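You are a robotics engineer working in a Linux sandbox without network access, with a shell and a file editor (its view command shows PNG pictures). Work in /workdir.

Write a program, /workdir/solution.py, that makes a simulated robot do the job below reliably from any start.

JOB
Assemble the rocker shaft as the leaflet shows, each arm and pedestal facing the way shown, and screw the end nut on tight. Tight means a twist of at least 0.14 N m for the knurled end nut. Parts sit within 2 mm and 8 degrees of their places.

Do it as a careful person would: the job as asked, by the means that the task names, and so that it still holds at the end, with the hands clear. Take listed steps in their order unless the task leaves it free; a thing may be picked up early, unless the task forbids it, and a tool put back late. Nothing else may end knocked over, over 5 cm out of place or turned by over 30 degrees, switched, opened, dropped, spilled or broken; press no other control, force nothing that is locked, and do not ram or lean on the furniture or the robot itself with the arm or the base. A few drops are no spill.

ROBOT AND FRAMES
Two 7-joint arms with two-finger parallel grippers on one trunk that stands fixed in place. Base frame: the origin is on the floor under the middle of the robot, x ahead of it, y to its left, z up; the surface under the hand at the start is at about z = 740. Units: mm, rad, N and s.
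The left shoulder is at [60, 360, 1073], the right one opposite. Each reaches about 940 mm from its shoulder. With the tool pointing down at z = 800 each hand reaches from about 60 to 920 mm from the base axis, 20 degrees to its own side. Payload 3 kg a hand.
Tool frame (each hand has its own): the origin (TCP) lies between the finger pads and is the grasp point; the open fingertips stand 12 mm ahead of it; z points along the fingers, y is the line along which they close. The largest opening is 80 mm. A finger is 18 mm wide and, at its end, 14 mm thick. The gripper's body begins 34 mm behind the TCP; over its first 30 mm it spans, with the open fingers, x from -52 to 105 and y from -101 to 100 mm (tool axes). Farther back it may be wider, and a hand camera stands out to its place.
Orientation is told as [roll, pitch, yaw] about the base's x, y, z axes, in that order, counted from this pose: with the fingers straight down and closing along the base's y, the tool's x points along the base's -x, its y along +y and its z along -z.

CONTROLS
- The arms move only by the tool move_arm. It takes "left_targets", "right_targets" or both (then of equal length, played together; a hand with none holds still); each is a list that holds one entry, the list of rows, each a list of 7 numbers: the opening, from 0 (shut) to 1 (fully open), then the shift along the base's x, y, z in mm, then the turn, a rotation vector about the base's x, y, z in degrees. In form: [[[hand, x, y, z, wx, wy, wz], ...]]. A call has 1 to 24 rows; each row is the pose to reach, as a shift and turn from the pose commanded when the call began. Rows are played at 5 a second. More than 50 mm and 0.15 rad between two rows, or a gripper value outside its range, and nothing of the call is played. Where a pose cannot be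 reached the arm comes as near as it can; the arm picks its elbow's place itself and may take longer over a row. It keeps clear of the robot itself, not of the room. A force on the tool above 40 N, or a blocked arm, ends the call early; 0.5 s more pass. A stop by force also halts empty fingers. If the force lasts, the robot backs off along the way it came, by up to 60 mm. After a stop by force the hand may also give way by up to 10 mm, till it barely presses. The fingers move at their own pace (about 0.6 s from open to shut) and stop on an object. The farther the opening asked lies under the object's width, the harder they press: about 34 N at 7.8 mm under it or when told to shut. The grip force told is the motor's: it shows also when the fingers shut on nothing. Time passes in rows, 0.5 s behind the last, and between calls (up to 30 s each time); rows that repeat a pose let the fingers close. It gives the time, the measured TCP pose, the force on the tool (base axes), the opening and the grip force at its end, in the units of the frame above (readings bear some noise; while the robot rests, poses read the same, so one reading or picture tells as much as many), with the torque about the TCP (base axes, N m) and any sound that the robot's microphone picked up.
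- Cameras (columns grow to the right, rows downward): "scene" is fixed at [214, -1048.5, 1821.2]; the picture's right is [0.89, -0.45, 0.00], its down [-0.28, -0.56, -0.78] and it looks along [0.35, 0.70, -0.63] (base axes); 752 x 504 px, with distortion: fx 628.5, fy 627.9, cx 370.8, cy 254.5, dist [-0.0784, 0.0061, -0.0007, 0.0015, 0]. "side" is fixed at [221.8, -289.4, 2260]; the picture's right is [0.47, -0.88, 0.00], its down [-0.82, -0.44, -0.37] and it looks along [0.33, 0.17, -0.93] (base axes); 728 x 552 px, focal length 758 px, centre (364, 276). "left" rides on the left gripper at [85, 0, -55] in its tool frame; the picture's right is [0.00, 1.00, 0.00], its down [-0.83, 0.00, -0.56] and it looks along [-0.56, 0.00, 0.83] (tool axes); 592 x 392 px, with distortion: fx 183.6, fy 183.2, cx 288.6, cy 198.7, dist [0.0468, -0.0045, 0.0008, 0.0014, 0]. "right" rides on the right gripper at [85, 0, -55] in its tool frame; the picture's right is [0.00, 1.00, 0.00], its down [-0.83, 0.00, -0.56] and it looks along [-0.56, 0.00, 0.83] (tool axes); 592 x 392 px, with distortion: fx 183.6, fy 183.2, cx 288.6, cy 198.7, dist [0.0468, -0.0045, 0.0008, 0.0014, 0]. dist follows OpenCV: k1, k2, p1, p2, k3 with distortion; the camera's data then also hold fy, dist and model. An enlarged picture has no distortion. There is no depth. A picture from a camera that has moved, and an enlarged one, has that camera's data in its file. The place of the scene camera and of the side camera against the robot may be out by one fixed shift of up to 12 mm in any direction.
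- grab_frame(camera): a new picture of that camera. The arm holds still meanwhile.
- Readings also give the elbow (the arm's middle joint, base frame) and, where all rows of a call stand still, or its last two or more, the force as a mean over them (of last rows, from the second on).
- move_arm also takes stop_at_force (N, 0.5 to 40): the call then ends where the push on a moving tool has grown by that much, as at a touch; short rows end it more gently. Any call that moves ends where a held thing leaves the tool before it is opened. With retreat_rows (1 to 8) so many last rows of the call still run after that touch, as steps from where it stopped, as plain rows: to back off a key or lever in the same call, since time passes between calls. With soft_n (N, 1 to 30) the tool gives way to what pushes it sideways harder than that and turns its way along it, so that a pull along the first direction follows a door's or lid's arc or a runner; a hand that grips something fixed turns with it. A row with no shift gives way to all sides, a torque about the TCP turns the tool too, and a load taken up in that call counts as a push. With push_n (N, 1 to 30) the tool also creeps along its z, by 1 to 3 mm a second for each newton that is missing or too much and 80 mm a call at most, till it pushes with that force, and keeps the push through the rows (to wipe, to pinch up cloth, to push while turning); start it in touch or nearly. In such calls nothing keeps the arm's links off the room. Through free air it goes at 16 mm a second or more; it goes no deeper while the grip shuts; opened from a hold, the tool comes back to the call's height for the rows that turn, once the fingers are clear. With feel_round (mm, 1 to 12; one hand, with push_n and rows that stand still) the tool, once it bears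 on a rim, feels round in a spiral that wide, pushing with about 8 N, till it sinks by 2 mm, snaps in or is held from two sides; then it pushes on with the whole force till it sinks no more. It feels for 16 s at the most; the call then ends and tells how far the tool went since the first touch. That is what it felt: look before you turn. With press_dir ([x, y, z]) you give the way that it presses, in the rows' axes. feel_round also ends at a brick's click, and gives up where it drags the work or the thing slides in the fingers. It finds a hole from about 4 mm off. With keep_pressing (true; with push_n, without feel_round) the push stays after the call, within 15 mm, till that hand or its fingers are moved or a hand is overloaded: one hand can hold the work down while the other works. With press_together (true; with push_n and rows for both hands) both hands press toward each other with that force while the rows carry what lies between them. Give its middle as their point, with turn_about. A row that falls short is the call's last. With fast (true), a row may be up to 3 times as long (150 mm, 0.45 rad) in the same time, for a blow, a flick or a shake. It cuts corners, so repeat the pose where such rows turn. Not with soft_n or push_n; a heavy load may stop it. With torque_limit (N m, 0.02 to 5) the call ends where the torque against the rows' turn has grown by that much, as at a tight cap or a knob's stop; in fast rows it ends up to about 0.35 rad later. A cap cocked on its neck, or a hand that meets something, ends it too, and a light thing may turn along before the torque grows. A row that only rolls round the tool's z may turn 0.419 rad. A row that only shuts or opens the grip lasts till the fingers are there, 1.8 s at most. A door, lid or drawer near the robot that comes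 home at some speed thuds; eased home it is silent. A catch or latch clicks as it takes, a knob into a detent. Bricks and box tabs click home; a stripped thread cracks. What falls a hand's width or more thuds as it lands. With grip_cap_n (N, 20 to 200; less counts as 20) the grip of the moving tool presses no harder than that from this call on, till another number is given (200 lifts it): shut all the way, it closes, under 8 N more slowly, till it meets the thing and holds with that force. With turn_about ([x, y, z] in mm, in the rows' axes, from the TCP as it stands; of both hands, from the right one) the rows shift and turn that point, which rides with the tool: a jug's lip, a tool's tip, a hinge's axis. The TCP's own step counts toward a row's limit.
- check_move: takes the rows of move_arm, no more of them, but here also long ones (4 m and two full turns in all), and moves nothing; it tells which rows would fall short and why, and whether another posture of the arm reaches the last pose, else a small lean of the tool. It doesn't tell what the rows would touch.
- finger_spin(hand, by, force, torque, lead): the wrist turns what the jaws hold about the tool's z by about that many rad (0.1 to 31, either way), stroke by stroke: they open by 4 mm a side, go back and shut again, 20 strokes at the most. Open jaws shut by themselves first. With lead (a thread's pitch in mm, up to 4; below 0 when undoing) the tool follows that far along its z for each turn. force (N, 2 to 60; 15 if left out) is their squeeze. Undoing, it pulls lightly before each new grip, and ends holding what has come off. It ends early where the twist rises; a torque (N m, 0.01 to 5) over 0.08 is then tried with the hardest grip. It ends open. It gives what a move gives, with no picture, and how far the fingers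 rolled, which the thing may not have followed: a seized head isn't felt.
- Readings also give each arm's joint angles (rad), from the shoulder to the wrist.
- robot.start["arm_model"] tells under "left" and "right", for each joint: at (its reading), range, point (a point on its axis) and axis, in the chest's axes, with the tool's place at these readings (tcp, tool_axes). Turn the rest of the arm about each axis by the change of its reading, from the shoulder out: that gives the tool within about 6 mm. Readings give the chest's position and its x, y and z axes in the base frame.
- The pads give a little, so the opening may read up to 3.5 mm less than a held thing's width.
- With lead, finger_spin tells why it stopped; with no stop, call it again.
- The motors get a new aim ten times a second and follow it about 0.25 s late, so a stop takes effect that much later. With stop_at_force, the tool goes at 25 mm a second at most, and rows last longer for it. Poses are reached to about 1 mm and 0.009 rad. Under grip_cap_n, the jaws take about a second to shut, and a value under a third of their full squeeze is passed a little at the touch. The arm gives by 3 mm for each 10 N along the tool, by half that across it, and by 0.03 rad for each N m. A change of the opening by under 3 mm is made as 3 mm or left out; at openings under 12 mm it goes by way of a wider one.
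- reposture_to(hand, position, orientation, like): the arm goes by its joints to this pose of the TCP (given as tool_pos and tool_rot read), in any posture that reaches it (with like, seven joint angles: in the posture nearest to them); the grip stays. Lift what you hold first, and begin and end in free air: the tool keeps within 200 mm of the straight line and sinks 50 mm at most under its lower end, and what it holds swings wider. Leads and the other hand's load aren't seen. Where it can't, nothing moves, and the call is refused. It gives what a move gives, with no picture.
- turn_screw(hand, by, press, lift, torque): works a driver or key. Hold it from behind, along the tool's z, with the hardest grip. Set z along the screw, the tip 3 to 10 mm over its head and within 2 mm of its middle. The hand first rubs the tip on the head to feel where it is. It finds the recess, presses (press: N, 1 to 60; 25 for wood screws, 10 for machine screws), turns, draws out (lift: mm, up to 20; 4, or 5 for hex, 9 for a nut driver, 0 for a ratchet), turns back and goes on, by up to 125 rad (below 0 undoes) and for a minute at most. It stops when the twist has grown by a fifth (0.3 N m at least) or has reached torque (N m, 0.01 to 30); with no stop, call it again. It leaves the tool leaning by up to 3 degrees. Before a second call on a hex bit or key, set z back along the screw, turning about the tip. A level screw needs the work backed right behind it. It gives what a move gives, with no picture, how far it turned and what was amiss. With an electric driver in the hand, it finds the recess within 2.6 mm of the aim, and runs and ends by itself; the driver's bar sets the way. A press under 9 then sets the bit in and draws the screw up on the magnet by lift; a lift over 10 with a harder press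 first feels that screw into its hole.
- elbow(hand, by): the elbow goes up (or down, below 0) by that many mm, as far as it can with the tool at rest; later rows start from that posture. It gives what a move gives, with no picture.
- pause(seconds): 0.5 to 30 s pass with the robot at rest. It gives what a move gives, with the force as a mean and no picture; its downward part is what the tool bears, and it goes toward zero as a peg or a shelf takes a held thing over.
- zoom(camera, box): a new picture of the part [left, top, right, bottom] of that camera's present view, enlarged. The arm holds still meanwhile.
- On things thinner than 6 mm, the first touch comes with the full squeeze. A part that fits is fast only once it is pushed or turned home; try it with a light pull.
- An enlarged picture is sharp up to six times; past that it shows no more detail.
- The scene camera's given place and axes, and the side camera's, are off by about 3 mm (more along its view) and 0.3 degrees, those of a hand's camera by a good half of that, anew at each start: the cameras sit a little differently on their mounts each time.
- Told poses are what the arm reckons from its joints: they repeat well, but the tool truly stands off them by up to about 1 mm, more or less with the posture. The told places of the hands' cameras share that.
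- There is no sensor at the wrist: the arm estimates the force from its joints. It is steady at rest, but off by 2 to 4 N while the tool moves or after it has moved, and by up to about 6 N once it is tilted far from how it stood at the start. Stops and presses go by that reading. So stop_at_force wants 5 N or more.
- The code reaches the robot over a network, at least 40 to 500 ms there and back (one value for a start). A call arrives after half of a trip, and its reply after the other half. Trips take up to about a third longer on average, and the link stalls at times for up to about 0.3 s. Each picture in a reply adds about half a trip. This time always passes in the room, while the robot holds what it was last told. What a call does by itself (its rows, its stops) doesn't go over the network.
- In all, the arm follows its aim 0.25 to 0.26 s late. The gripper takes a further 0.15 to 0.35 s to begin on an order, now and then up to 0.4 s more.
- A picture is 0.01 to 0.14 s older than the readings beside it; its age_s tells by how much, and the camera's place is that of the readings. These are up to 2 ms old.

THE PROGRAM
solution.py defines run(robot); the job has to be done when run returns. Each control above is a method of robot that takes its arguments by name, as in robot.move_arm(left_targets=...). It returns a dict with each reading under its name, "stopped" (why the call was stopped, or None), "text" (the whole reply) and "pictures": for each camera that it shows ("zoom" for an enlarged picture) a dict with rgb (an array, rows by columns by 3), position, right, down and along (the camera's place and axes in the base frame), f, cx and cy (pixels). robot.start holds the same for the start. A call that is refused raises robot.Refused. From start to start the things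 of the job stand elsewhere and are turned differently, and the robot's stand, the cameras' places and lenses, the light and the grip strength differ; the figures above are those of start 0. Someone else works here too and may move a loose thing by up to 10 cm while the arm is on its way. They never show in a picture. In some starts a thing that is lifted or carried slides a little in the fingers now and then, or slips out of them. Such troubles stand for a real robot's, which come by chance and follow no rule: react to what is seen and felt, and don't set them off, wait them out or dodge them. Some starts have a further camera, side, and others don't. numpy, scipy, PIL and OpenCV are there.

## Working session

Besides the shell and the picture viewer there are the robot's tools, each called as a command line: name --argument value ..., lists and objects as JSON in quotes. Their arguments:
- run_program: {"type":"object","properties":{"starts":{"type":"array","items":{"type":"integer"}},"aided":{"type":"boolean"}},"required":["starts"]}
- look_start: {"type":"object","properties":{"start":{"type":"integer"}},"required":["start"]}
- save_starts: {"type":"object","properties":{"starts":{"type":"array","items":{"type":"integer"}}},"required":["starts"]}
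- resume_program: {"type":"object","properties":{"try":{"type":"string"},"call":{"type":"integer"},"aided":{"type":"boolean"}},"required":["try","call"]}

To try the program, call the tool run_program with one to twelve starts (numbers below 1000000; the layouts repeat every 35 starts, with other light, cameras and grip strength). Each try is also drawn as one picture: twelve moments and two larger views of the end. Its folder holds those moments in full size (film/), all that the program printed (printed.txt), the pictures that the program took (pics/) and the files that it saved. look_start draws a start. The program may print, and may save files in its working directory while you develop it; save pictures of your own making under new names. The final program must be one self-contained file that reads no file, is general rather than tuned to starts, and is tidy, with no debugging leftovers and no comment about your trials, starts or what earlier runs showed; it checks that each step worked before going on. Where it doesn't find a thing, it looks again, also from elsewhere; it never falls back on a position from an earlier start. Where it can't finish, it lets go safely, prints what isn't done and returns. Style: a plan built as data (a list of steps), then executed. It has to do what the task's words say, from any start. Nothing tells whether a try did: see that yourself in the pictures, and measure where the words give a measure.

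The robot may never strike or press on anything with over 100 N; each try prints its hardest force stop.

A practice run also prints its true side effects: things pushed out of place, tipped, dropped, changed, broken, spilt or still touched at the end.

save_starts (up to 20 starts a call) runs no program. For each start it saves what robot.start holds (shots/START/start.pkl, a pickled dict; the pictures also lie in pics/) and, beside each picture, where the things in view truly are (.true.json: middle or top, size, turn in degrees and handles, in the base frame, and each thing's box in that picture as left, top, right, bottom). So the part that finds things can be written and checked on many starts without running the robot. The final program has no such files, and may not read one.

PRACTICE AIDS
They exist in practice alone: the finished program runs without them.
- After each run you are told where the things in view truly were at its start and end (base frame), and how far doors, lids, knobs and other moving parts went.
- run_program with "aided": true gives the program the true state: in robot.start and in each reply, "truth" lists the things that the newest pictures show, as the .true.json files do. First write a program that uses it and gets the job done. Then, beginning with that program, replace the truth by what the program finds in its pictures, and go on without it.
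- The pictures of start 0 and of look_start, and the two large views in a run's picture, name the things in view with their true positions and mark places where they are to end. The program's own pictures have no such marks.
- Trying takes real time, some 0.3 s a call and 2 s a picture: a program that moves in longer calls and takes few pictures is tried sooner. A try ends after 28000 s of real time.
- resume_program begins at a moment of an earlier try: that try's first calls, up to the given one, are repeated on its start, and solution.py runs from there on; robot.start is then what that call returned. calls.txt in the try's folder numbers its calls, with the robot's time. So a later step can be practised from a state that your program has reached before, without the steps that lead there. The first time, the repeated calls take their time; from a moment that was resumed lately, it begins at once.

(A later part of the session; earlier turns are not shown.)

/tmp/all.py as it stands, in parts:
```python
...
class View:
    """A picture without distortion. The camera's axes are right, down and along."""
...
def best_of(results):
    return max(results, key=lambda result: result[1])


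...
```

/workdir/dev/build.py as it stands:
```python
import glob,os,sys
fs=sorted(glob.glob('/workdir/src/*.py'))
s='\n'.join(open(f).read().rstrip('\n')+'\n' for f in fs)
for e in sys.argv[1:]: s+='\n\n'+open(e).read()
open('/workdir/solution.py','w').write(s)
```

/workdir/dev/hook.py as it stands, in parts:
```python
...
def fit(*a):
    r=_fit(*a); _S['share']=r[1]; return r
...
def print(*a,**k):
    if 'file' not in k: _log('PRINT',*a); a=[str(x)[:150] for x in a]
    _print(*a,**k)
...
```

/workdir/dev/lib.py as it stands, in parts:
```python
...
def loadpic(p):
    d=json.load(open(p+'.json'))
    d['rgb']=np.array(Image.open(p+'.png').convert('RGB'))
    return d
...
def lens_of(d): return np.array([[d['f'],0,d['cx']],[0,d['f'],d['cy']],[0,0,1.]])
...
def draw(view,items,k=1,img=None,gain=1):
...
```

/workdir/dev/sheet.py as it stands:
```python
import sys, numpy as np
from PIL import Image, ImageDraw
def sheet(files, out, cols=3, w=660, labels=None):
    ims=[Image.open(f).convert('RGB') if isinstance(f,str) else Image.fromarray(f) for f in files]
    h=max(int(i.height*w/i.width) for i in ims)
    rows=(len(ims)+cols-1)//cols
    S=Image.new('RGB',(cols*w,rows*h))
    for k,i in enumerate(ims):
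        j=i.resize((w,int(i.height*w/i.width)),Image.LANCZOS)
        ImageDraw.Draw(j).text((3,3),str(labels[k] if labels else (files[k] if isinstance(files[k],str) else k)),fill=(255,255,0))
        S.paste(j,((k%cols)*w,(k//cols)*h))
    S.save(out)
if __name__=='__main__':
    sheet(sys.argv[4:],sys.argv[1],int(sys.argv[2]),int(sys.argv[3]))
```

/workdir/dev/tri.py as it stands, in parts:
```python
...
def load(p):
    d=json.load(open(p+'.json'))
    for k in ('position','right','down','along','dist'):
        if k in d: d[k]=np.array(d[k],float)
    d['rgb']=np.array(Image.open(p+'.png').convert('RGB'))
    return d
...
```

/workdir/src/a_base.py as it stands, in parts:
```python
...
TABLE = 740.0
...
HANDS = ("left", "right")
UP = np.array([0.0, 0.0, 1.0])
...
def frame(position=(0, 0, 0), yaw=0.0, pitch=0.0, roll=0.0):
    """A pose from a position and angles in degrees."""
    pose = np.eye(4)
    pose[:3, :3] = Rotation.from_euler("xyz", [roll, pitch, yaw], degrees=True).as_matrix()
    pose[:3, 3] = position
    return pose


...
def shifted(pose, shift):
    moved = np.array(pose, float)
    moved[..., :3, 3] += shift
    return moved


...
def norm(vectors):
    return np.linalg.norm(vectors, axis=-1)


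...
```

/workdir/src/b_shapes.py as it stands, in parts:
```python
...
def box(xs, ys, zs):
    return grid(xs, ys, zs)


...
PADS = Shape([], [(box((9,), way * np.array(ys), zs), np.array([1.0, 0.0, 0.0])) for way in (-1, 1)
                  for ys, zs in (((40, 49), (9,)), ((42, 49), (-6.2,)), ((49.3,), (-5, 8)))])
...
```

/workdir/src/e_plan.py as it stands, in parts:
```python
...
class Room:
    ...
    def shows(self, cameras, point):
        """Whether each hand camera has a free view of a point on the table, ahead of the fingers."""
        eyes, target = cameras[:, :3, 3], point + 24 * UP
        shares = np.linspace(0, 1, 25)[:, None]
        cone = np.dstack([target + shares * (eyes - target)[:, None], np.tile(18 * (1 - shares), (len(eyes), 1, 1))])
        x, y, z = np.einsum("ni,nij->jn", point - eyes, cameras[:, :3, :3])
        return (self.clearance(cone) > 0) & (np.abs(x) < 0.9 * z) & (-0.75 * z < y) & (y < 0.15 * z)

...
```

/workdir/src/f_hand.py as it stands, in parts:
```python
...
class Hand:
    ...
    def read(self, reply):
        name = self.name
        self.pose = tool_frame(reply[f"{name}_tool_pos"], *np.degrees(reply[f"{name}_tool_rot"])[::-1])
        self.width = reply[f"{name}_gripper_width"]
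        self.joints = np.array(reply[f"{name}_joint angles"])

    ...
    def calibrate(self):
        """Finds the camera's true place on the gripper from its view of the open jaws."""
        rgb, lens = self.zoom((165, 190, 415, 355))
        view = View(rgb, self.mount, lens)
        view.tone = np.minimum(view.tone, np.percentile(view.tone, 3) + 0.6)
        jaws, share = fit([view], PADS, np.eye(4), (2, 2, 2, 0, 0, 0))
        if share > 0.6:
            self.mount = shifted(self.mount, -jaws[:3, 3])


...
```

```bash
cd /workdir; ls runs/012_start50/pics | head -20; head -c 2500 runs/012_start50/calls.txt; cat dev/lib.py; cat runs/012_start50/printed.txt | head -20; ls dev; ls shots | head -3; ls shots/15
```

```text
000_left.json
000_left.png
000_right.json
000_right.png
000_scene.json
000_scene.png
000_side.json
000_side.png
002_zoom.json
002_zoom.png
004_zoom.json
004_zoom.png
005_zoom.json
005_zoom.png
006_zoom.json
006_zoom.png
007_zoom.json
007_zoom.png
008_zoom.json
008_zoom.png
1 1.6 s move_arm
2 1.7 s zoom
3 2.8 s move_arm
4 2.9 s zoom
5 3.1 s zoom
6 3.3 s zoom
7 3.5 s zoom
8 3.6 s zoom
9 3.8 s zoom
10 3.9 s zoom
11 4.1 s zoom
12 4.3 s zoom
13 4.4 s zoom
14 4.6 s zoom
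15 4.8 s zoom
16 4.9 s zoom
17 5.4 s zoom
18 5.5 s zoom
19 5.7 s zoom
20 5.9 s zoom
21 6.0 s zoom
22 6.2 s zoom
23 6.4 s zoom
24 6.5 s zoom
25 6.7 s zoom
26 6.8 s zoom
27 7.0 s zoom
28 7.2 s zoom
29 18.1 s move_arm
30 19.4 s reposture_to
31 20.5 s move_arm
32 23.2 s move_arm
33 24.4 s reposture_to
34 25.4 s move_arm
35 25.5 s zoom
36 29.8 s move_arm
37 31.4 s reposture_to
38 32.5 s move_arm
39 36.0 s move_arm
40 37.6 s reposture_to
41 38.6 s move_arm
42 38.7 s zoom
43 41.6 s move_arm
44 43.4 s move_arm
45 43.5 s zoom
46 43.6 s zoom
47 43.8 s zoom
48 44.0 s zoom
49 46.2 s move_arm
50 49.7 s move_arm
51 52.1 s move_arm
52 53.9 s move_arm
53 55.9 s move_arm
54 59.5 s move_arm
55 62.7 s move_arm
56 63.9 s move_arm
57 64.0 s zoom
58 65.1 s move_arm
59 68.3 s move_arm
60 69.9 s move_arm
61 71.7 s move_arm
62 73.1 s move_arm
63 74.1 s move_arm
64 74.2 s zoom
65 76.8 s move_arm
66 77.8 s move_arm
67 77.9 s zoom
68 78.1 s zoom
69 78.3 s zoom
70 78.4 s zoom
71 81.4 s move_arm
72 82.4 s move_arm
73 82.5 s zoom
74 82.7 s zoom
75 82.9 s zoom
76 83.0 s zoom
77 86.0 s move_arm
78 87.0 s move_arm
79 87.1 s zoom
80 87.3 s zoom
81 87.5 s zoom
82 87.6 s zoom
83 90.5 s move_arm
84 91.5 s move_arm
85 91.7 s zoom
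86 91.8 s zoom
87 92.0 s zoom
88 92.1 s zoom
89 95.2 s move_arm
90 96.2 s move_arm
91 96.3 s zoom
92 96.5 s zoom
93 96.6 s zoom
94 96.8 s zoom
95 99.7 s move_arm
96 100.7 s move_arm
97 100.8 s zoom
98 101.0 s zoom
99 101.2 s zoom
100 101.3 s zoom
101 104.3 s move_arm
102 105.6 s move_arm
103 105.7 s zoom
104 105.8 s zoom
105 106.0 s zoom
106 106.1 s zoom
107 109.1 s move_arm
108 110.1 s move_arm
109 110.2 s zoom
110 110.4 s zoom
111 110.6 s zoom
112 110.9 s zoom
113 113.7 s move_arm
114 114.7 s move_arm
115 116.1 s move_arm
116 117.1 s move_arm
117 118.7 s move_arm
118 119.7 s move_arm
119 119.8 s zoom
120 120.0 s zoom
121 120.1 s zoom
122 120.3 s zoom
123 123.4 s move_arm
124 124.4 s move_arm
125 124.5 s zoom
126 124.7 s zoom
127 124.8 s zoom
128 125.0 s zoom
129 128.0 s move_arm
130 129.0 s move_arm
131 129.1 s zoom
132 129.3 s zoom
133 129.5 s zoom
134 129.6 s zoom
135 132.7 s move_arm
136 133.8 s move_arm
137 133.9 s zoom
138 134.0 s zoom
139 134.2 s zoom
140 134.4 s zoom
141 137.3 s move_arm
142 138.3 s move_arm
143 138.4 s zoom
144 138.6 s zoom
145 138.8 s zoom
146 138.9 import glob,json,sys,time,pickle,os
sys.path.insert(0,'/workdir/dev')
def source(upto='z'):
    return '\n\n'.join(open(f).read() for f in sorted(glob.glob('/workdir/src/*.py')) if os.path.basename(f)[0]<=upto)
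open('/tmp/all.py','w').write(source())
exec(compile(source(),'/tmp/all.py','exec'))
from sheet import sheet
from PIL import Image
def loadpic(p):
    d=json.load(open(p+'.json'))
    d['rgb']=np.array(Image.open(p+'.png').convert('RGB'))
    return d
def cam_of(d):
    c=np.eye(4); c[:3]=np.transpose([d[k] for k in ('right','down','along','position')]); return c
def lens_of(d): return np.array([[d['f'],0,d['cx']],[0,d['f'],d['cy']],[0,0,1.]])
def view_of(d):
    v=View(d['rgb'],cam_of(d),lens_of(d)); return v
def rgb_of(view): return (np.exp(view.tone)-10).clip(0,255).astype(np.uint8)
def draw(view,items,k=1,img=None,gain=1):
    im=rgb_of(view) if img is None else img
    im=(im*float(gain)).clip(0,255).astype(np.uint8)
    im=cv2.resize(im,None,fx=k,fy=k,interpolation=cv2.INTER_CUBIC)
    for it in items:
        shape,pose=it[:2]; col=it[2] if len(it)>2 else (0,255,0)
        p,n=outline(view,shape,pose,4/k)
        for u,v in (view.project(apply(pose,p))+0.5)*k-0.5: cv2.circle(im,(int(round(u)),int(round(v))),0 if k<2 else 1,col,-1)
    return im
def crop(im,view,P,half,k=1):
    u,v=((view.project(np.array(P,float))+.5)*k).astype(int); h=int(half*view.scale(np.array(P,float))*k)
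    return cv2.getRectSubPix(im,(2*h,2*h),(float(u),float(v)))
thread red arm - the part is not where it was seen
thread red arm - the part is not where it was seen
thread red arm - the part is not where it was seen
thread red arm - the part is not where it was seen
thread red arm - the part is not where it was seen
thread red arm - the part is not where it was seen
Not done: thread red arm, thread pedestal, thread blue arm, thread washer, thread spring, thread washer, thread blue arm, thread pedestal, thread red arm, threa
real 336 s
a.png
aid.py
b.png
base.py
build.py
cal008.npy
cards.pkl
cards.py
e1.py
e2.py
e3.py
e4.py
e5.py
e6.py
e7.py
e8.py
hook.py
lib.py
old_kin.py
sheet.py
stands.py
surv.py
t1.py
t10.py
t11.py
t2.py
t3.py
t4.py
t5.py
t6.py
t7.py
t8.py
t9.py
t_kin.py
tri.py
truth.py
world.py
0
1
10
pics
start.pkl
```

```bash
cd /workdir; cat > dev/t12.py <<'E'
from lib import *
run=sys.argv[1]
ims=[]
for n in ('002','004'):
    d=loadpic(f'{run}/pics/{n}_zoom')
    mount=np.eye(4); mount[:3]=np.transpose([(0, 1, 0), (-0.8272, 0, -0.5619), (-0.5619, 0, 0.8272), (85, 0, -55)])
    v=View(d['rgb'],mount,lens_of(d)); t0=v.tone.copy()
    v.tone=np.minimum(v.tone,np.percentile(v.tone,3)+0.6)
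    jaws,share=fit([v],PADS,np.eye(4),(2,2,2,0,0,0)); print(jaws[:3,3].round(2),share,{k:d[k] for k in d if k not in('rgb',)})
    v.tone=t0
    ims.append(draw(v,[(PADS,jaws)],2,gain=2))
Image.fromarray(np.vstack(ims)).save('/tmp/a.png')
E
cd dev; python3 t12.py ../runs/012_start50; python3 - <<'E'
import pickle
D=pickle.load(open('/workdir/runs/012_start50/data.pkl','rb'))
for t in D[2]['truth']:
    if 'stand' in t['name'] or 'shaft' == t['name'] or 'guide' in t['name']: print(t)
print(set(t['name'] for t in D[0]['truth']))
E
```

```text
[-2.53 -0.69  2.6 ] 0.9381547122543017 {'position': [435.4, 240.2, 1174.4], 'right': [-0.0011, 1.0, -0.0015], 'down': [0.8273, 0.0017, 0.5617], 'along': [0.5617, -0.0006, -0.8273], 'f': 443.6, 'cx': 293.4, 'cy': 23.4, 'age_s': 0.035}
[ 0.31 -2.68 -0.94] 0.7141720102998311 {'position': [434.3, -240.9, 1175.4], 'right': [-0.0017, 1.0, -0.0001], 'down': [0.8277, 0.0015, 0.5612], 'along': [0.5612, 0.0008, -0.8277], 'f': 443.6, 'cx': 293.4, 'cy': 23.4, 'age_s': 0.048}
{'red rocker arm', 'blue rocker arm', 'spacer spring', 'shaft washer', 'washer rack', 'shaft pedestal', 'knurled end nut'}
```

View /tmp/a.png

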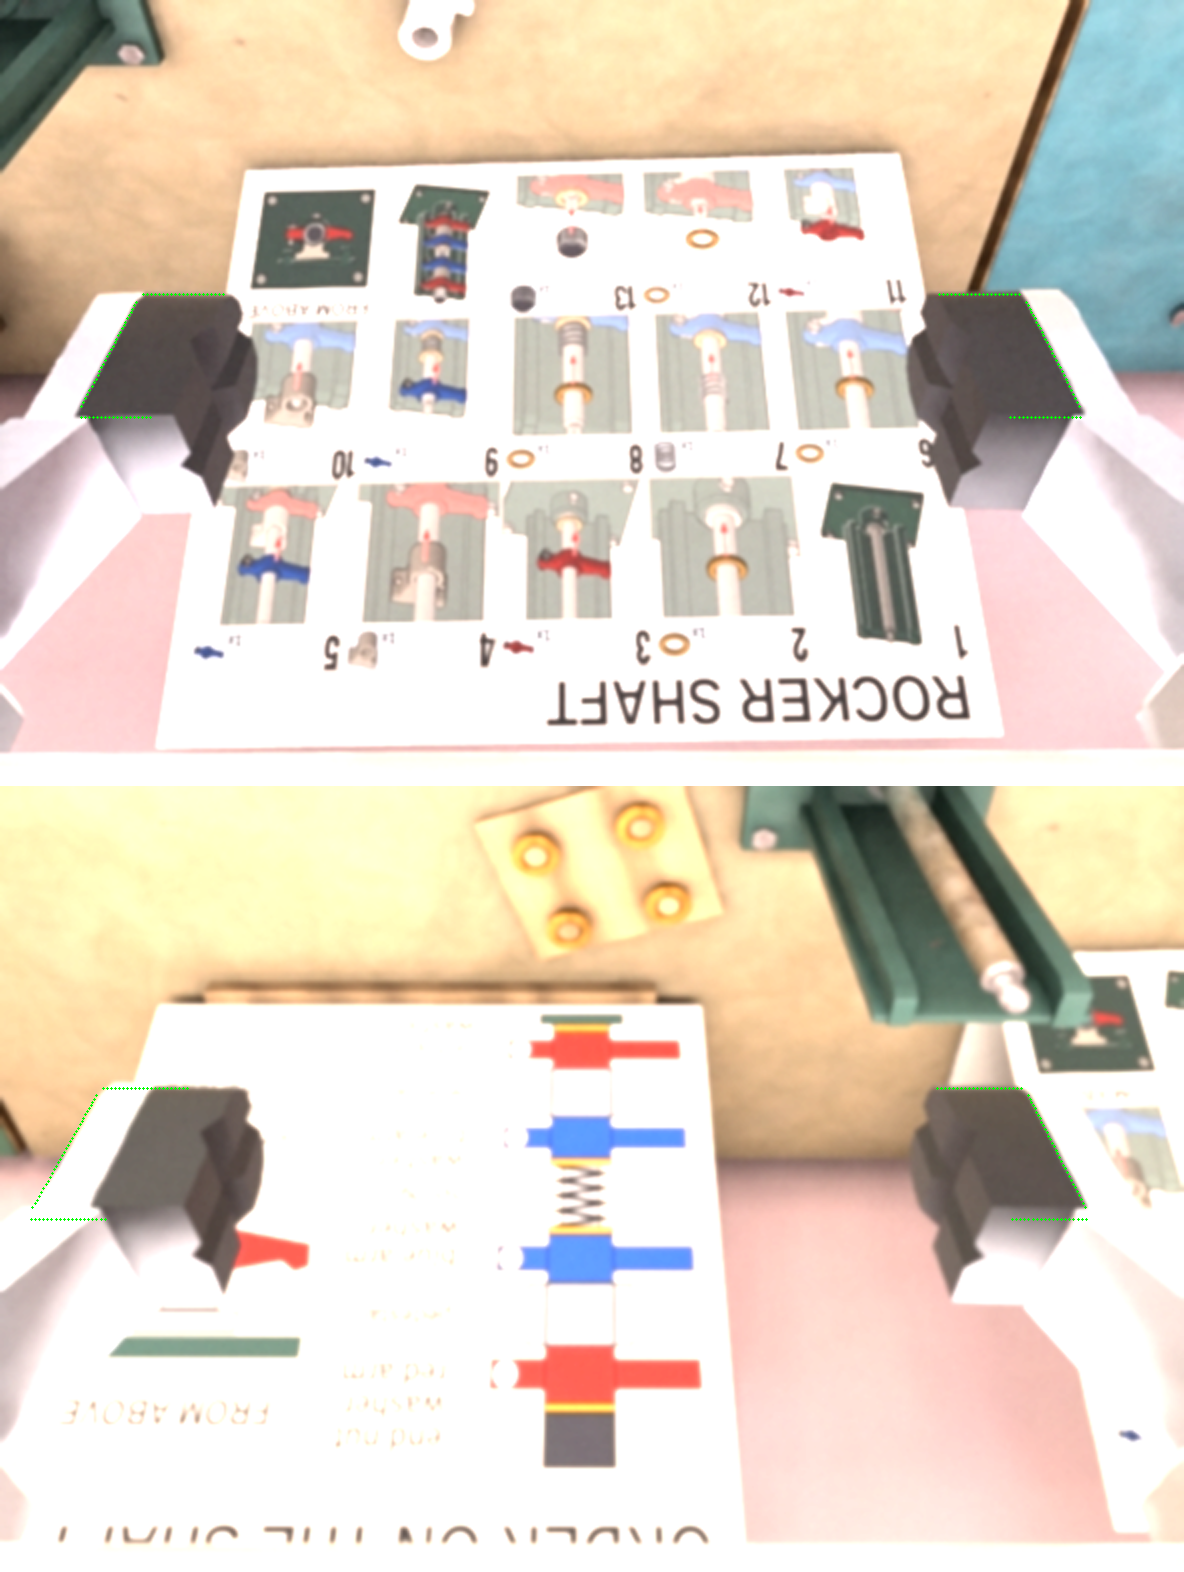

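```bash
cd /workdir; python3 - <<'E'
import re
p='src/e_plan.py'; s=open(p).read()
old=s[s.index("        eyes, target = cameras[:, :3, 3], point + 24 * UP"):s.index("        x, y, z = np.einsum")]
new='''        eyes, shares = cameras[:, :3, 3], np.linspace(0, 1, 25)[:, None]
        ray = point + 12 * UP + shares * (eyes - point - 12 * UP)[:, None]
        cone = np.dstack([ray, np.minimum(18 * (1 - shares), ray[..., 2:] - TABLE - 27)])
'''
s=s.replace(old,new); open(p,'w').write(s)
E
cat > dev/t12.py <<'E'
from lib import *
mount=np.eye(4); mount[:3]=np.transpose([(0, 1, 0), (-0.8272, 0, -0.5619), (-0.5619, 0, 0.8272), (85, 0, -55)])
def cal(d):
    v=View(d['rgb'],mount,lens_of(d))
    v.tone=np.minimum(v.tone,np.percentile(v.tone,3)+0.6)
    t=time.time()
    R=[fit([v],PADS,frame(s),(2,2,2,0,0,0)) for s in box(*[(-2.5,2.5)]*3)]
    jaws,share=best_of(R)
    jaws,share=fit([v],PADS,jaws,(1,1,1,0,0,0))
    o=fit([v],PADS,np.eye(4),(2,2,2,0,0,0))
    return jaws[:3,3].round(2),round(share,2),sum(r[1]>share-.05 for r in R),o[0][:3,3].round(2),round(o[1],2),round(time.time()-t,2)
for run in sorted(glob.glob('../runs/*')):
    for p in sorted(glob.glob(run+'/pics/*_zoom.json'))[:60]:
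        j=json.load(open(p))
        if abs(j['cy']-23.4)<25 and abs(j['cx']-293)<25 and 400<j['f']<500: print(p[8:-5],*cal(loadpic(p[:-5])))
print('starts')
for l in range(35):
    for h in HANDS:
        d=loadpic(f'../shots/{l}/pics/000_{h}')
        K=lens_of(d); K2=np.array([[443.6,0,293.4],[0,443.6,23.4],[0,0,1]])
        m=cv2.initUndistortRectifyMap(np.array([[d['f'],0,d['cx']],[0,d.get('fy',d['f']),d['cy']],[0,0,1]]),np.array(d['dist']),None,K2,(594,392),cv2.CV_32F)
        print(l,h,*cal(dict(rgb=cv2.remap(d['rgb'],*m,cv2.INTER_CUBIC),f=443.6,cx=293.4,cy=23.4)))
E
cd dev; OMP_NUM_THREADS=1 python3 t12.py
```

```text
005_start0/pics/032_zoom [ 2.11 -1.54  1.12] 0.97 6 [ 2.11 -1.54  1.13] 0.97 0.23
008_start35/pics/011_zoom [ 2.18  1.02 -1.18] 0.98 3 [ 2.14  1.01 -1.15] 0.98 0.24
008_start35/pics/023_zoom [ 0.66 -0.42 -0.94] 0.98 7 [ 0.63 -0.41 -0.91] 0.98 0.24
008_start36/pics/011_zoom [-0.27 -1.73 -1.27] 0.98 6 [-0.28 -1.72 -1.26] 0.98 0.25
008_start36/pics/022_zoom [ 3.41 -0.01 -3.65] 0.97 2 [ 3.31 -0.02 -3.57] 0.97 0.24
008_start37/pics/011_zoom [-0.91  0.41  0.59] 0.97 7 [-0.87  0.39  0.56] 0.96 0.24
008_start37/pics/022_zoom [-0.58 -0.42  0.54] 0.98 4 [-0.53 -0.43  0.48] 0.98 0.24
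008_start38/pics/011_zoom [ 1.54  0.21 -1.23] 0.98 6 [ 1.47  0.2  -1.16] 0.98 0.23
008_start38/pics/022_zoom [ 1.38  1.82 -0.8 ] 0.97 5 [ 1.35  1.8  -0.77] 0.97 0.24
008_start39/pics/011_zoom [ 0.3  1.  -1. ] 0.93 7 [ 0.28  1.   -0.98] 0.92 0.24
008_start39/pics/022_zoom [-3.09 -1.45  1.13] 0.98 3 [-3.01 -1.42  1.02] 0.97 0.24
008_start40/pics/010_zoom [-1.11  0.79  1.93] 0.93 6 [-1.01  0.78  1.82] 0.93 0.23
008_start40/pics/021_zoom [-1.69  0.77  0.06] 0.95 6 [-1.62  0.77 -0.03] 0.94 0.23
008_start41/pics/011_zoom [-0.54 -0.16 -1.55] 0.97 8 [-0.55 -0.16 -1.54] 0.97 0.23
008_start41/pics/023_zoom [-1.36  1.    3.55] 0.96 4 [-1.27  0.98  3.44] 0.96 0.23
008_start42/pics/010_zoom [ 1.48  1.2  -0.23] 0.94 8 [ 1.45  1.19 -0.21] 0.94 0.23
008_start42/pics/021_zoom [ 0.44 -1.45  1.37] 0.97 6 [ 0.45 -1.45  1.31] 0.96 0.23
008_start43/pics/010_zoom [ 1.7  -0.43 -3.77] 0.95 5 [ 1.63 -0.42 -3.69] 0.95 0.23
008_start43/pics/021_zoom [ 1.55 -0.27 -1.07] 0.93 7 [ 1.47 -0.25 -0.88] 0.91 0.23
008_start44/pics/011_zoom [-1.19  0.69  0.41] 0.95 6 [-1.12  0.69  0.35] 0.95 0.23
008_start44/pics/022_zoom [-1.27  0.82  3.95] 0.92 4 [-1.13  0.8   3.67] 0.89 0.22
008_start45/pics/010_zoom [-0.84 -1.26 -1.4 ] 0.99 7 [-0.85 -1.26 -1.37] 0.99 0.22
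008_start45/pics/021_zoom [-1.7   1.3   1.28] 0.97 7 [-1.61  1.31  1.2 ] 0.97 0.22
008_start46/pics/011_zoom [-1.3   0.69 -0.56] 0.96 6 [-1.28  0.68 -0.54] 0.96 0.23
008_start46/pics/022_zoom [-1.9  -0.06  2.87] 0.93 5 [-1.81 -0.08  2.78] 0.93 0.23
010_start34/pics/002_zoom [ 5.4   1.34 -4.02] 0.98 2 [ 2.23 -0.84 -1.74] 0.76 0.23
010_start34/pics/004_zoom [0.19 1.16 1.4 ] 0.96 7 [0.23 1.16 1.37] 0.96 0.23
012_start50/pics/002_zoom [-2.64 -0.69  2.72] 0.94 3 [-2.53 -0.69  2.6 ] 0.94 0.24
012_start50/pics/004_zoom [-4.18  0.06  2.91] 0.91 2 [ 0.31 -2.68 -0.94] 0.71 0.23
starts
0 left [ 0.88 -0.96  1.63] 0.97 8 [ 0.88 -0.94  1.61] 0.96 0.26
0 right [ 2.   -1.65  1.76] 0.96 5 [ 2.01 -1.65  1.73] 0.96 0.24
1 left [-1.29  0.09  1.19] 0.94 7 [-1.25  0.09  1.17] 0.94 0.25
1 right [ 1.36 -0.82 -0.54] 0.94 4 [ 1.31 -0.82 -0.5 ] 0.94 0.24
2 left [-1.07  0.74  3.56] 0.93 6 [-0.99  0.72  3.4 ] 0.91 0.24
2 right [ 3.34 -0.16 -1.05] 0.91 3 [ 3.26 -0.16 -0.99] 0.91 0.25
3 left [-1.32  1.64  0.1 ] 0.9 7 [-1.3   1.62  0.08] 0.9 0.24
3 right [-0.55  0.07  1.21] 0.9 6 [-0.53  0.07  1.18] 0.89 0.25
4 left [ 0.89 -2.2   0.66] 0.95 6 [ 0.89 -2.19  0.65] 0.96 0.25
4 right [0.35 1.8  0.07] 0.96 7 [0.33 1.78 0.09] 0.96 0.25
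5 left [ 3.09  0.26 -0.35] 0.95 7 [ 3.04  0.26 -0.31] 0.95 0.28
5 right [ 0.22 -0.11 -0.03] 0.94 6 [ 0.23 -0.1  -0.04] 0.94 0.25
6 left [2.21 0.52 0.18] 0.92 5 [2.18 0.52 0.19] 0.92 0.25
6 right [-0.84 -2.14  3.36] 0.92 4 [-0.75 -2.12  3.25] 0.92 0.26
7 left [0.19 1.57 0.12] 0.93 7 [0.21 1.56 0.09] 0.92 0.25
7 right [-0.12 -0.51  2.01] 0.93 7 [-0.08 -0.51  1.96] 0.93 0.26
8 left [-0.5   0.16 -0.18] 0.85 7 [-0.49  0.16 -0.2 ] 0.85 0.25
8 right [-1.01 -0.29  0.19] 0.96 7 [-0.98 -0.3   0.18] 0.96 0.25
9 left [-1.38 -0.48 -1.72] 0.88 7 [-1.34 -0.47 -1.73] 0.88 0.25
9 right [ 1.94 -0.18 -0.31] 0.96 7 [ 1.9  -0.19 -0.28] 0.96 0.25
10 left [-4.06 -0.02  4.9 ] 0.9 2 [0.52 2.79 1.86] 0.76 0.27
10 right [-1.91 -0.07  1.22] 0.92 8 [-1.85 -0.08  1.13] 0.92 0.26
11 left [-1.62 -1.    1.58] 0.96 7 [-1.6  -1.    1.55] 0.96 0.25
11 right [-0.03  0.22  4.  ] 0.96 6 [0.04 0.23 3.86] 0.94 0.26
12 left [-1.41 -0.21  2.51] 0.92 6 [-1.31 -0.2   2.44] 0.92 0.25
12 right [-1.51 -0.17  2.2 ] 0.96 7 [-1.42 -0.15  2.11] 0.96 0.26
13 left [-1.18 -1.61  0.31] 0.93 7 [-1.14 -1.6   0.27] 0.93 0.26
13 right [-0.38 -0.08 -0.23] 0.91 8 [-0.4  -0.07 -0.22] 0.91 0.25
14 left [0.81 1.09 0.66] 0.96 8 [0.83 1.1  0.63] 0.96 0.25
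14 right [-2.8   0.81  4.35] 0.93 4 [ 1.82 -2.13  1.19] 0.7 0.24
15 left [-2.65  0.96  2.54] 0.95 7 [-2.55  0.94  2.44] 0.95 0.24
15 right [-1.81 -0.11  1.17] 0.9 8 [-1.75 -0.1   1.1 ] 0.9 0.24
16 left [ 1.38 -0.98 -0.23] 0.96 7 [ 1.35 -0.97 -0.21] 0.96 0.25
16 right [-0.02  0.98  0.38] 0.96 8 [-0.02  0.97  0.38] 0.96 0.25
17 left [-0.38 -1.84  1.93] 0.89 7 [-0.35 -1.81  1.89] 0.89 0.25
17 right [-3.1  -0.54  2.24] 0.87 5 [-2.99 -0.53  2.11] 0.87 0.25
18 left [ 0.73 -1.79 -1.69] 0.96 5 [ 0.71 -1.77 -1.66] 0.95 0.26
18 right [ 1.51  0.86 -2.3 ] 0.9 5 [ 1.44  0.85 -2.22] 0.91 0.27
19 left [-3.63 -0.1   4.04] 0.88 4 [-3.45 -0.1   3.81] 0.88 0.25
19 right [-3.4   1.64  1.59] 0.96 5 [-3.3   1.61  1.5 ] 0.95 0.25
20 left [-2.9  -0.88  2.52] 0.89 6 [-2.79 -0.87  2.44] 0.89 0.25
20 right [-2.31  0.8   1.57] 0.94 6 [-2.25  0.79  1.5 ] 0.94 0.25
21 left [-0.76  0.67  0.31] 0.96 8 [-0.73  0.67  0.29] 0.96 0.24
21 right [ 0.35 -1.2   0.02] 0.9 7 [ 0.34 -1.2   0.01] 0.9 0.24
22 left [-0.52  0.77  1.98] 0.88 8 [-0.49  0.78  1.94] 0.88 0.24
22 right [-2.67 -0.69 -0.02] 0.88 6 [-2.6  -0.69 -0.06] 0.87 0.25
23 left [-0.13 -2.9   0.81] 0.92 5 [-0.11 -2.87  0.78] 0.92 0.25
23 right [ 1.32 -0.03 -3.31] 0.94 3 [ 1.25 -0.01 -3.21] 0.94 0.24
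24 left [-1.42 -0.99  3.69] 0.91 5 [-1.33 -0.99  3.55] 0.91 0.24
24 right [ 0.25 -0.46 -0.7 ] 0.96 7 [ 0.22 -0.46 -0.67] 0.96 0.25
25 left [-0.97 -1.22  0.99] 0.91 8 [-0.95 -1.21  0.97] 0.91 0.26
25 right [-0.26 -0.94  2.07] 0.93 7 [-0.23 -0.93  2.03] 0.93 0.24
26 left [-0.56  2.71 -0.37] 0.95 5 [-0.54  2.69 -0.39] 0.95 0.25
26 right [-2.5  -0.2   3.79] 0.93 4 [-2.39 -0.2   3.67] 0.92 0.24
27 left [ 1.8  -0.41 -0.73] 0.95 7 [ 1.73 -0.38 -0.68] 0.95 0.24
27 right [ 1.04 -1.12  0.86] 0.96 6 [ 1.03 -1.1   0.87] 0.96 0.24
28 left [-3.08 -1.68  1.94] 0.94 4 [-2.97 -1.67  1.83] 0.94 0.25
28 right [ 0.75  0.29 -1.5 ] 0.92 5 [ 0.72  0.26 -1.45] 0.92 0.25
29 left [-2.91  0.08  3.21] 0.91 6 [-2.82  0.07  3.12] 0.91 0.25
29 right [0.45 0.11 0.13] 0.96 8 [0.43 0.1  0.14] 0.96 0.24
30 left [ 0.4   0.53 -0.36] 0.95 5 [ 0.38  0.53 -0.34] 0.95 0.24
30 right [-0.6  -0.46  1.78] 0.94 6 [-0.56 -0.46  1.72] 0.94 0.23
31 left [-0.95 -1.57  2.32] 0.93 6 [-0.86 -1.54  2.22] 0.93 0.24
31 right [-0.39 -1.56  1.37] 0.92 8 [-0.34 -1.55  1.33] 0.92 0.25
32 left [-0.15 -0.57  1.89] 0.89 8 [-0.13 -0.56  1.85] 0.89 0.24
32 right [-0.37 -0.59  1.05] 0.93 8 [-0.35 -0.59  1.03] 0.94 0.24
33 left [-2.58 -0.06  1.54] 0.9 7 [-2.51 -0.07  1.48] 0.9 0.24
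33 right [-0.32 -1.88 -0.  ] 0.96 8 [-0.32 -1.87  0.  ] 0.96 0.26
34 left [ 5.47  1.28 -3.64] 0.97 2 [ 1.72 -1.28 -1.21] 0.75 0.25
34 right [0.04 0.97 1.64] 0.95 8 [0.05 0.96 1.6 ] 0.95 0.25
```

```bash
cd /workdir; python3 - <<'E'
p='src/f_hand.py'; s=open(p).read()
old=s[s.index("        jaws, share = fit([view], PADS"):s.index("\n\ndef lens_of")]
new='''        jaws, _ = best_of(fit([view], PADS, frame(depth * self.mount[:3, 2]), (2, 2, 2, 0, 0, 0))
                          for depth in range(-10, 11, 2))
        jaws, share = fit([view], PADS, jaws, (1, 1, 1, 0, 0, 0))
        if share > 0.8:
            self.mount = shifted(self.mount, -jaws[:3, 3])
'''
s=s.replace(old,new); open(p,'w').write(s)
p='dev/t12.py'; s=open(p).read()
s=s.replace("o=fit([v],PADS,np.eye(4),(2,2,2,0,0,0))","o=fit([v],PADS,best_of(fit([v],PADS,frame(k*mount[:3,2]),(2,2,2,0,0,0)) for k in range(-10,11,2))[0],(1,1,1,0,0,0))").replace("return jaws[:3,3].round(2),round(share,2),","return round(float(norm((o[0]-jaws)[:3,3])),2),round(share,2),")
open(p,'w').write(s)
E
cd dev; OMP_NUM_THREADS=1 python3 t12.py | awk '{ if ($1 ~ /zoom/) print $2; else print $3}' | sort -n | tail -4; cd ..; python3 dev/build.py dev/hook.py
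```

```text
0.06
0.06
0.13
14.82
```

run_program --starts '[50,57,63]' --aided true

```text
start 50: the program ran to its end; ended at 4200 s after 3554 calls; force stops 0; side effects: none; picture: runs/013_start50/film.png
truly, at the start (base frame, mm): shaft washer middle [791.0, -251.0, 756.0], turned -80.0 degrees; red rocker arm middle [483.0, 213.0, 749.0], turned 46.0 degrees; shaft pedestal middle [700.0, 153.0, 751.0], turned 73.0 degrees; blue rocker arm middle [633.0, 282.0, 749.0], turned -124.0 degrees; shaft washer middle [770.0, -191.0, 756.0], turned -69.0 degrees; spacer spring middle [649.0, -262.0, 752.0], turned 104.0 degrees; shaft washer middle [734.0, -270.0, 756.0], turned -72.0 degrees; blue rocker arm middle [485.0, -57.0, 749.0], turned -57.0 degrees; shaft pedestal middle [569.0, -134.0, 751.0], turned -25.0 degrees; red rocker arm middle [615.0, 55.0, 749.0], turned -154.0 degrees; shaft washer middle [713.0, -210.0, 756.0], turned -78.0 degrees; knurled end nut middle [465.0, -171.0, 749.0], turned -137.0 degrees; leaflet middle [910.0, 234.0, 873.0], turned -88.0 degrees
truly, at the end (base frame, mm): shaft washer middle [670.0, -80.0, 775.0], turned -62.0 degrees; red rocker arm middle [668.0, -74.0, 914.0], turned -91.0 degrees; shaft pedestal middle [678.0, -80.0, 894.0], turned -92.0 degrees; blue rocker arm middle [668.0, -74.0, 874.0], turned -90.0 degrees; shaft washer middle [670.0, -80.0, 924.0], turned -126.0 degrees; spacer spring middle [670.0, -79.0, 850.0], turned 104.0 degrees; shaft washer middle [670.0, -80.0, 836.0], turned -72.0 degrees; blue rocker arm middle [667.0, -74.0, 826.0], turned -88.0 degrees; shaft pedestal middle [678.0, -80.0, 806.0], turned -88.0 degrees; red rocker arm middle [668.0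, -74.0, 786.0], turned -86.0 degrees; shaft washer middle [670.0, -79.0, 863.0], turned -72.0 degrees; knurled end nut middle [465.0, -171.0, 749.0], turned -137.0 degrees; washer rack middle [752.0, -231.0, 749.0], turned -72.0 degrees
thread pedestal - the left arm did not get there: stopped in row 6 (left hand): the held thing left the tool; the commanded pose is now the measured one
thread pedestal - the pedestal did not reach the table
screw_on end nut - the part is not where it was seen
screw_on end nut - the part is not where it was seen
screw_on end nut - the part is not where it was seen
screw_on end nut - the part is not where it was seen
screw_on end nut - the part is not where it was seen
screw_on end nut - the part is not where it was seen
Not done: screw_on end nut, withdraw
real 2867 s

start 57: the program ran to its end; ended at 2587 s after 1738 calls; force stops 0; side effects: none; picture: runs/013_start57/film.png
truly, at the start (base frame, mm): shaft washer middle [829.0, -136.0, 756.0], turned -72.0 degrees; red rocker arm middle [501.0, 312.0, 749.0], turned 102.0 degrees; shaft pedestal middle [797.0, 246.0, 751.0], turned -160.0 degrees; blue rocker arm middle [586.0, 350.0, 749.0], turned 121.0 degrees; shaft washer middle [801.0, -78.0, 756.0], turned -61.0 degrees; spacer spring middle [711.0, -262.0, 752.0], turned -179.0 degrees; shaft washer middle [775.0, -162.0, 756.0], turned -64.0 degrees; blue rocker arm middle [459.0, 131.0, 749.0], turned -152.0 degrees; shaft pedestal middle [667.0, -60.0, 751.0], turned 78.0 degrees; red rocker arm middle [694.0, 287.0, 749.0], turned 39.0 degrees; shaft washer middle [747.0, -105.0, 756.0], turned -70.0 degrees; knurled end nut middle [562.0, -91.0, 749.0], turned -29.0 degrees; washer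 rack middle [788.0, -120.0, 749.0], turned -64.0 degrees
truly, at the end (base frame, mm): shaft washer middle [720.0, 70.0, 863.0], turned -73.0 degrees; red rocker arm middle [718.0, 76.0, 914.0], turned -89.0 degrees; shaft pedestal middle [728.0, 70.0, 806.0], turned -88.0 degrees; blue rocker arm middle [718.0, 76.0, 874.0], turned -91.0 degrees; shaft washer middle [720.0, 70.0, 924.0], turned 0.0 degrees; spacer spring middle [720.0, 69.0, 850.0], turned 169.0 degrees; shaft washer middle [720.0, 70.0, 836.0], turned -61.0 degrees; blue rocker arm middle [718.0, 76.0, 826.0], turned -88.0 degrees; shaft pedestal middle [728.0, 70.0, 894.0], turned -89.0 degrees; red rocker arm middle [718.0, 77.0, 786.0], turned -91.0 degrees; shaft washer middle [720.0, 70.0, 775.0], turned -89.0 degrees; knurled end nut middle [562.0, -91.0, 749.0], turned -29.0 degrees; washer rack middle [788.0, -120.0, 749.0], turned -64.0 degrees
screw_on end nut - the part is not where it was seen
screw_on end nut - the part is not where it was seen
screw_on end nut - the part is not where it was seen
screw_on end nut - no end nut is to be seen
screw_on end nut - no end nut is to be seen
screw_on end nut - the part is not where it was seen
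Not done: screw_on end nut, withdraw
real 1828 s

start 63: the program ran to its end; ended at 640 s after 438 calls; force stops 0; side effects: none; picture: runs/013_start63/film.png
truly, at the start (base frame, mm): shaft washer middle [703.0, -294.0, 756.0], turned -117.0 degrees; red rocker arm middle [632.0, 80.0, 749.0], turned -154.0 degrees; shaft pedestal middle [460.0, -49.0, 751.0], turned -131.0 degrees; blue rocker arm middle [466.0, 179.0, 749.0], turned 37.0 degrees; shaft washer middle [724.0, -234.0, 756.0], turned -106.0 degrees; spacer spring middle [509.0, -137.0, 752.0], turned 91.0 degrees; shaft washer middle [647.0, -275.0, 756.0], turned -109.0 degrees; blue rocker arm middle [620.0, 295.0, 749.0], turned 170.0 degrees; shaft pedestal middle [544.0, -76.0, 751.0], turned -104.0 degrees; red rocker arm middle [736.0, 228.0, 749.0], turned -126.0 degrees; shaft washer middle [668.0, -214.0, 756.0], turned -115.0 degrees; knurled end nut middle [441.0, -245.0, 749.0], turned 126.0 degrees
truly, at the end (base frame, mm): shaft washer middle [670.0, -80.0, 836.0], turned -121.0 degrees; red rocker arm middle [668.0, -74.0, 786.0], turned -88.0 degrees; shaft pedestal middle [678.0, -80.0, 894.0], turned -90.0 degrees; blue rocker arm middle [668.0, -74.0, 874.0], turned -91.0 degrees; shaft washer middle [670.0, -80.0, 775.0], turned -130.0 degrees; spacer spring middle [670.0, -80.0, 850.0], turned 94.0 degrees; shaft washer middle [501.0, -5.0, 741.0], turned -109.0 degrees; blue rocker arm middle [667.0, -74.0, 826.0], turned -84.0 degrees; shaft pedestal middle [678.0, -80.0, 806.0], turned -92.0 degrees; red rocker arm middle [668.0, -74.0, 914.0], turned -91.0 degrees; shaft washer middle [669.0, -80.0, 863.0], turned -146.0 degrees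; knurled end nut middle [441.0, -245.0, 749.0], turned 126.0 degrees; washer rack middle [685.0, -254.0, 749.0], turned -109.0 degrees; leaflet middle [904.0, 194.0, 873.0], turned -93.0 degrees
thread washer - the washer does not go on the shaft
thread washer - the jaws did not shut on the washer
thread washer - the jaws did not shut on the washer
thread washer - the jaws did not shut on the washer
thread washer - the jaws did not shut on the washer
thread washer - the jaws did not shut on the washer
Not done: thread washer, screw_on end nut, withdraw
real 553 s
```

```bash
cd /workdir; cut -c1-230 runs/013_start63/log.txt | grep -v "reposture_to \[\]" | head -130
```

```text
   3 c28   saw v001_top red arm(733.4,222.8,740.0|-37,-0,0)err(-0.7,1.2,0|-1) red arm(627.1,76.5,740.0|-64,-0,0)err(-0.2,1.2,0|-0) blue arm(613.2,295.0,740.0|-99,0,0)err(-0.2,1.1,0|1) blue arm(469.0,183.9,740.0|128,0,0)err(-0.7,-0
   3 c28   saw v002_top red arm(728.5,218.9,740.0|-36,-0,0) red arm(624.1,73.3,740.0|-64,0,0) blue arm(608.1,289.4,740.0|-99,0,-0) blue arm(466.2,179.3,740.0|128,-0,-0) washer(724.1,-234.6,755.0|-0,0,-0) washer(703.8,-295.1,755.0|
  23 c35   stand view v003_stand
  36 c42   stand view v004_stand
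  36 c42 stand (670.3,-80.0,740.0|0,-0,-0) cards ['(809.3,197.1,740.0|-3,29,0)', '(849.6,-343.6,740.0|0,21,0)'] 12
  41 c48   saw v005_top washer(724.7,-233.7,755.0|-0,0,-0)err(0.7,0.3,-0|0)
  41 c48 TAKE washer right (724.7,-233.7,761.5|36,0,0) open 44.0 cost 5.9 to (670.3,-80.0,914.5|6,-0,-0)
  51 c53   width 26.9
  58 c57   load v006_load [-0.3 -0.1 -0.1] [ 0.  -0.4  0. ] share 0.96
  62 c59   let go (669.6,-79.5,915.0|6,0,0) (669.9,-79.5,908.6|-30,0,0) F [2.9, 2.6, 1.6]
  64 c60    heard: heard: thud
  69 c65   stand view v007_stand
  74 c71   saw v008_top red arm(627.1,76.2,740.0|-63,0,0)err(-0.2,1.0,0|1)
  74 c71 TAKE red arm right (627.1,76.2,756.0|27,0,0) open 42.0 cost 6.5 to (670.3,-80.0,931.0|90,0,-0)
  83 c76   width 25.3
  91 c80   load v009_load [ 0.5 -0.2 -0.6] [ 0.3 -0.5 -0.4] share 0.86
  95 c82   let go (669.5,-79.0,930.2|90,1,0) (669.7,-79.5,914.8|0,0,-0) F [0.0, -0.6, 0.4]
  96 c83    heard: heard: thud
 104 c88   stand view v010_stand
 119 c98   saw v011_top pedestal(535.7,-74.0,740.0|-14,0,-0)err(-0.6,0.1,-0|0)
 119 c98 TAKE pedestal left (535.7,-74.0,759.0|-14,0,0) open 44.0 cost 4.6 to (670.3,-80.0,927.0|0,-0,-0)
 129 c103   width 27.5
 133 c106   load v012_load [-1.6  0.   0.3] [-0.  -0.1  0.2] share 0.95
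 138 c108   let go (669.3,-79.8,927.2|0,0,0) (671.0,-79.7,907.9|0,-0,0) F [1.3, 0.4, -1.7]
 139 c109    heard: heard: thud
 143 c113   stand view v013_stand
 154 c120   saw v014_top blue arm(613.8,294.1,740.0|-99,0,-0)err(0.4,0.2,-0|1)
 154 c120 TAKE blue arm left (613.8,294.1,756.3|171,-9,0) open 42.0 cost 7.8 to (670.3,-80.0,931.3|-90,-9,0)
 164 c125   width 25.3
 173 c129   load v015_load [-0.2 -0.  -0.5] [ 0.2 -0.2  0.8] share 0.91
 176 c131   let go (670.0,-80.3,930.7|-89,-9,0) (670.0,-80.4,915.0|0,-0,0) F [-0.4, 2.9, -1.6]
 178 c132    heard: heard: thud
 186 c137   stand view v016_stand
 200 c147   saw v017_top washer(703.2,-294.1,755.0|-0,0,-0)err(0.2,-0.1,-0|0)
 200 c147 TAKE washer right (703.2,-294.1,761.5|-0,0,0) open 44.0 cost 6.0 to (670.3,-80.0,914.5|0,-0,-0)
 209 c152   width 26.5
 217 c156   load v018_load [-0.5 -0.1 -0.3] [ 0.1 -0.2 -0. ] share 0.96
 221 c158   let go (669.3,-79.6,914.5|0,1,0) (669.8,-79.7,908.2|0,0,-0) F [0.2, 0.4, -1.0]
 227 c163   stand view v019_stand
 242 c173   saw v020_top spring(508.7,-136.6,740.0|-0,-0,-0)err(-0.3,0.4,-0|0)
 242 c173 TAKE spring left (508.7,-136.6,760.0|-0,0,0) open 39.0 cost 5.5 to (670.3,-80.0,928.0|0,-0,-0)
 251 c178   width 22.3
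 256 c181   load v021_load [-0.9  0.1  2.1] [-0.1 -6.5 -0. ] share 0.83
 260 c183   let go (670.5,-80.0,930.5|0,6,0) (671.2,-79.7,908.3|0,-0,0) F [5.1, 1.4, 0.0]
 266 c188   stand view v022_stand
 280 c198   saw v023_top washer(667.6,-214.0,755.0|-0,0,-0)err(-0.4,0.0,-0|0)
 280 c198 TAKE washer right (667.6,-214.0,761.5|24,0,0) open 44.0 cost 6.4 to (670.3,-80.0,914.5|-6,-0,-0)
 290 c203   width 26.9
 294 c206   load v024_load [-0.2 -0.  -0. ] [ 0.1 -0.3 -0. ] share 0.96
 299 c208   let go (670.3,-79.8,914.1|-6,1,0) (670.5,-79.9,907.6|-30,0,-0) F [-0.9, 0.1, 0.4]
 304 c213   stand view v025_stand
 318 c221   saw v026_top blue arm(468.7,185.0,740.0|128,-0,-0)err(-1.0,0.4,0|1)
 318 c221 TAKE blue arm right (468.7,185.0,756.0|-142,0,0) open 42.0 cost 8.2 to (670.3,-80.0,931.0|90,0,-0)
 328 c226   width 25.3
 338 c230   load v027_load [ 0.3 -0.2 -1.3] [ 0.3 -1.1  0.3] share 0.85
 341 c232   let go (670.0,-80.0,930.1|91,1,0) (670.2,-80.3,915.4|0,-0,0) F [0.8, 0.4, -0.1]
 352 c238   stand view v028_stand
 367 c248   saw v029_top pedestal(454.1,-43.2,740.0|-41,0,-0)err(0.2,0.5,-0|0)
 367 c248 TAKE pedestal left (454.1,-43.2,759.0|-41,10,-0) open 44.0 cost 5.7 to (670.3,-80.0,927.0|0,10,-0)
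 376 c253   width 27.5
 383 c257   load v030_load [-1.5  0.  -0.2] [-0.2 -0.6  0.7] share 0.95
 387 c259   let go (669.1,-80.3,927.2|1,11,0) (670.5,-80.2,908.1|0,0,0) F [-0.2, 1.9, -0.7]
 394 c265   stand view v031_stand
 403 c273   saw v032_top red arm(734.6,222.3,740.0|-36,0,-0)err(0.5,0.7,-0|0)
 403 c273 TAKE red arm left (734.6,222.3,756.0|-126,0,0) open 42.0 cost 6.5 to (670.3,-80.0,931.0|-90,-0,0)
 413 c278   width 25.3
 420 c282   load v033_load [-0.6  0.  -0. ] [ 0.2 -0.8  0.5] share 0.91
 424 c284   let go (670.1,-79.4,931.6|-89,1,0) (670.2,-80.1,915.6|0,-0,-0) F [0.1, 1.5, 0.7]
 434 c290   stand view v034_stand
 448 c300   saw v035_top washer(646.2,-274.5,755.0|-0,0,-0)err(-0.8,0.5,-0|0)
 448 c300 TAKE washer right (646.2,-274.5,761.5|12,0,0) open 44.0 cost 9.1 to (670.3,-80.0,931.5|72,0,-0)
 458 c305   width 26.5
 466 c309   load v036_load [-0.7 -0.1 -0.9] [ 0.  -0.3 -0. ] share 0.96
 469 c311    stop: move_arm stopped in row 8 (right hand): the force on the tool changed by as much as was asked; the commanded pose now l [0.1, 2.2, -0.4] [0.3, -0.2, 1.6]
 471 c313   load v037_load [-0. -0.  0.] [-0. -0.  0.] share 0.97
 476 c317   load v038_load [-0. -0.  0.] [-0.  0.  0.] share 0.97
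 481 c320 PRINT thread washer - the washer does not go on the shaft
 481 c320 RECOVER ['(399.8,520.0,1100.2|0,0,-0)', '(670.1,-81.8,953.4|72,0,0)']
 493 c327    stop: move_arm stopped in row 7 (right hand): the force on the tool changed by as much as was asked; the commanded pose now l [0.7, 1.0, 0.9] [-0.2, -0.6, 0.5]
 493 c327   let go (499.3,0.3,752.6|12,0,0) (500.1,0.4,746.9|-0,-0,-0) F [-0.2, -0.6, 0.5]
 500 c336   saw v039_top washer(499.6,-0.3,740.0|0,-0,0)err(-0.4,-0.3,-0|0)
 500 c336 TAKE washer right (499.6,-0.3,756.4|0,10,0) open 44.0 cost 5.7 to (670.3,-80.0,941.4|0,10,-0)
 510 c341 PRINT thread washer - the jaws did not shut on the washer
 510 c341 RECOVER ['(399.9,519.8,1110.0|0,0,-0)', '(499.6,-0.3,757.1|-0,10,0)']
 526 c351   saw v040_top washer(499.5,-0.3,740.0|-0,0,-0)err(-0.5,-0.3,-0|0)
 526 c351 TAKE washer right (499.5,-0.3,756.4|-0,10,0) open 44.0 cost 5.7 to (670.3,-80.0,941.4|0,10,-0)
 536 c356 PRINT thread washer - the jaws did not shut on the washer
 536 c356 RECOVER ['(399.6,519.7,1120.2|0,0,-0)', '(499.9,-0.2,755.7|0,10,0)']
 553 c366   saw v041_top washer(499.5,0.3,740.0|0,0,-0)err(-0.5,0.3,-0|0)
 553 c366 TAKE washer right (499.5,0.3,756.4|0,10,0) open 44.0 cost 5.7 to (670.3,-80.0,941.4|0,10,-0)
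 563 c371 PRINT thread washer - the jaws did not shut on the washer
 563 c371 RECOVER ['(399.5,519.6,1129.6|0,0,-0)', '(499.5,0.0,756.8|0,10,0)']
 579 c381   saw v042_top
 579 c381 look_over [499.   0. 740.]
 585 c388   saw v043_top washer(500.3,-4.1,740.0|-0,0,-0)err(-0.7,-1.1,-0|0)
 588 c394   saw v044_top washer(500.1,-3.5,740.0|-0,-0,-0)err(-0.9,-0.5,-0|0)
 588 c394 TAKE washer right (500.1,-3.5,756.4|-0,10,0) open 44.0 cost 5.7 to (670.3,-80.0,941.4|0,10,-0)
 598 c399 PRINT thread washer - the jaws did not shut on the washer
 598 c399 RECOVER ['(399.5,519.5,1140.0|0,0,-0)', '(500.4,-4.2,756.9|0,10,0)']
 614 c409   saw v045_top
 614 c409 look_over [500.  -3. 740.]
 619 c415   saw v046_top washer(500.0,-5.2,740.0|0,0,0)err(-1.0,-0.2,0|0)
 622 c421   saw v047_top
 622 c421 look_over [500.  -5. 740.]
 627 c427   saw v048_top washer(500.1,-5.5,740.0|-0,0,-0)err(-0.9,-0.5,0|0)
 630 c433   saw v049_top washer(499.9,-4.7,740.0|-0,-0,-0)err(-1.1,0.3,-0|0)
 630 c433 TAKE washer right (499.9,-4.7,756.4|-0,10,-0) open 44.0 cost 5.7 to (670.3,-80.0,941.4|0,10,-0)
 640 c438 PRINT thread washer - the jaws did not shut on the washer
 640 c438 PRINT Not done: thread washer, screw_on end nut, withdraw
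```

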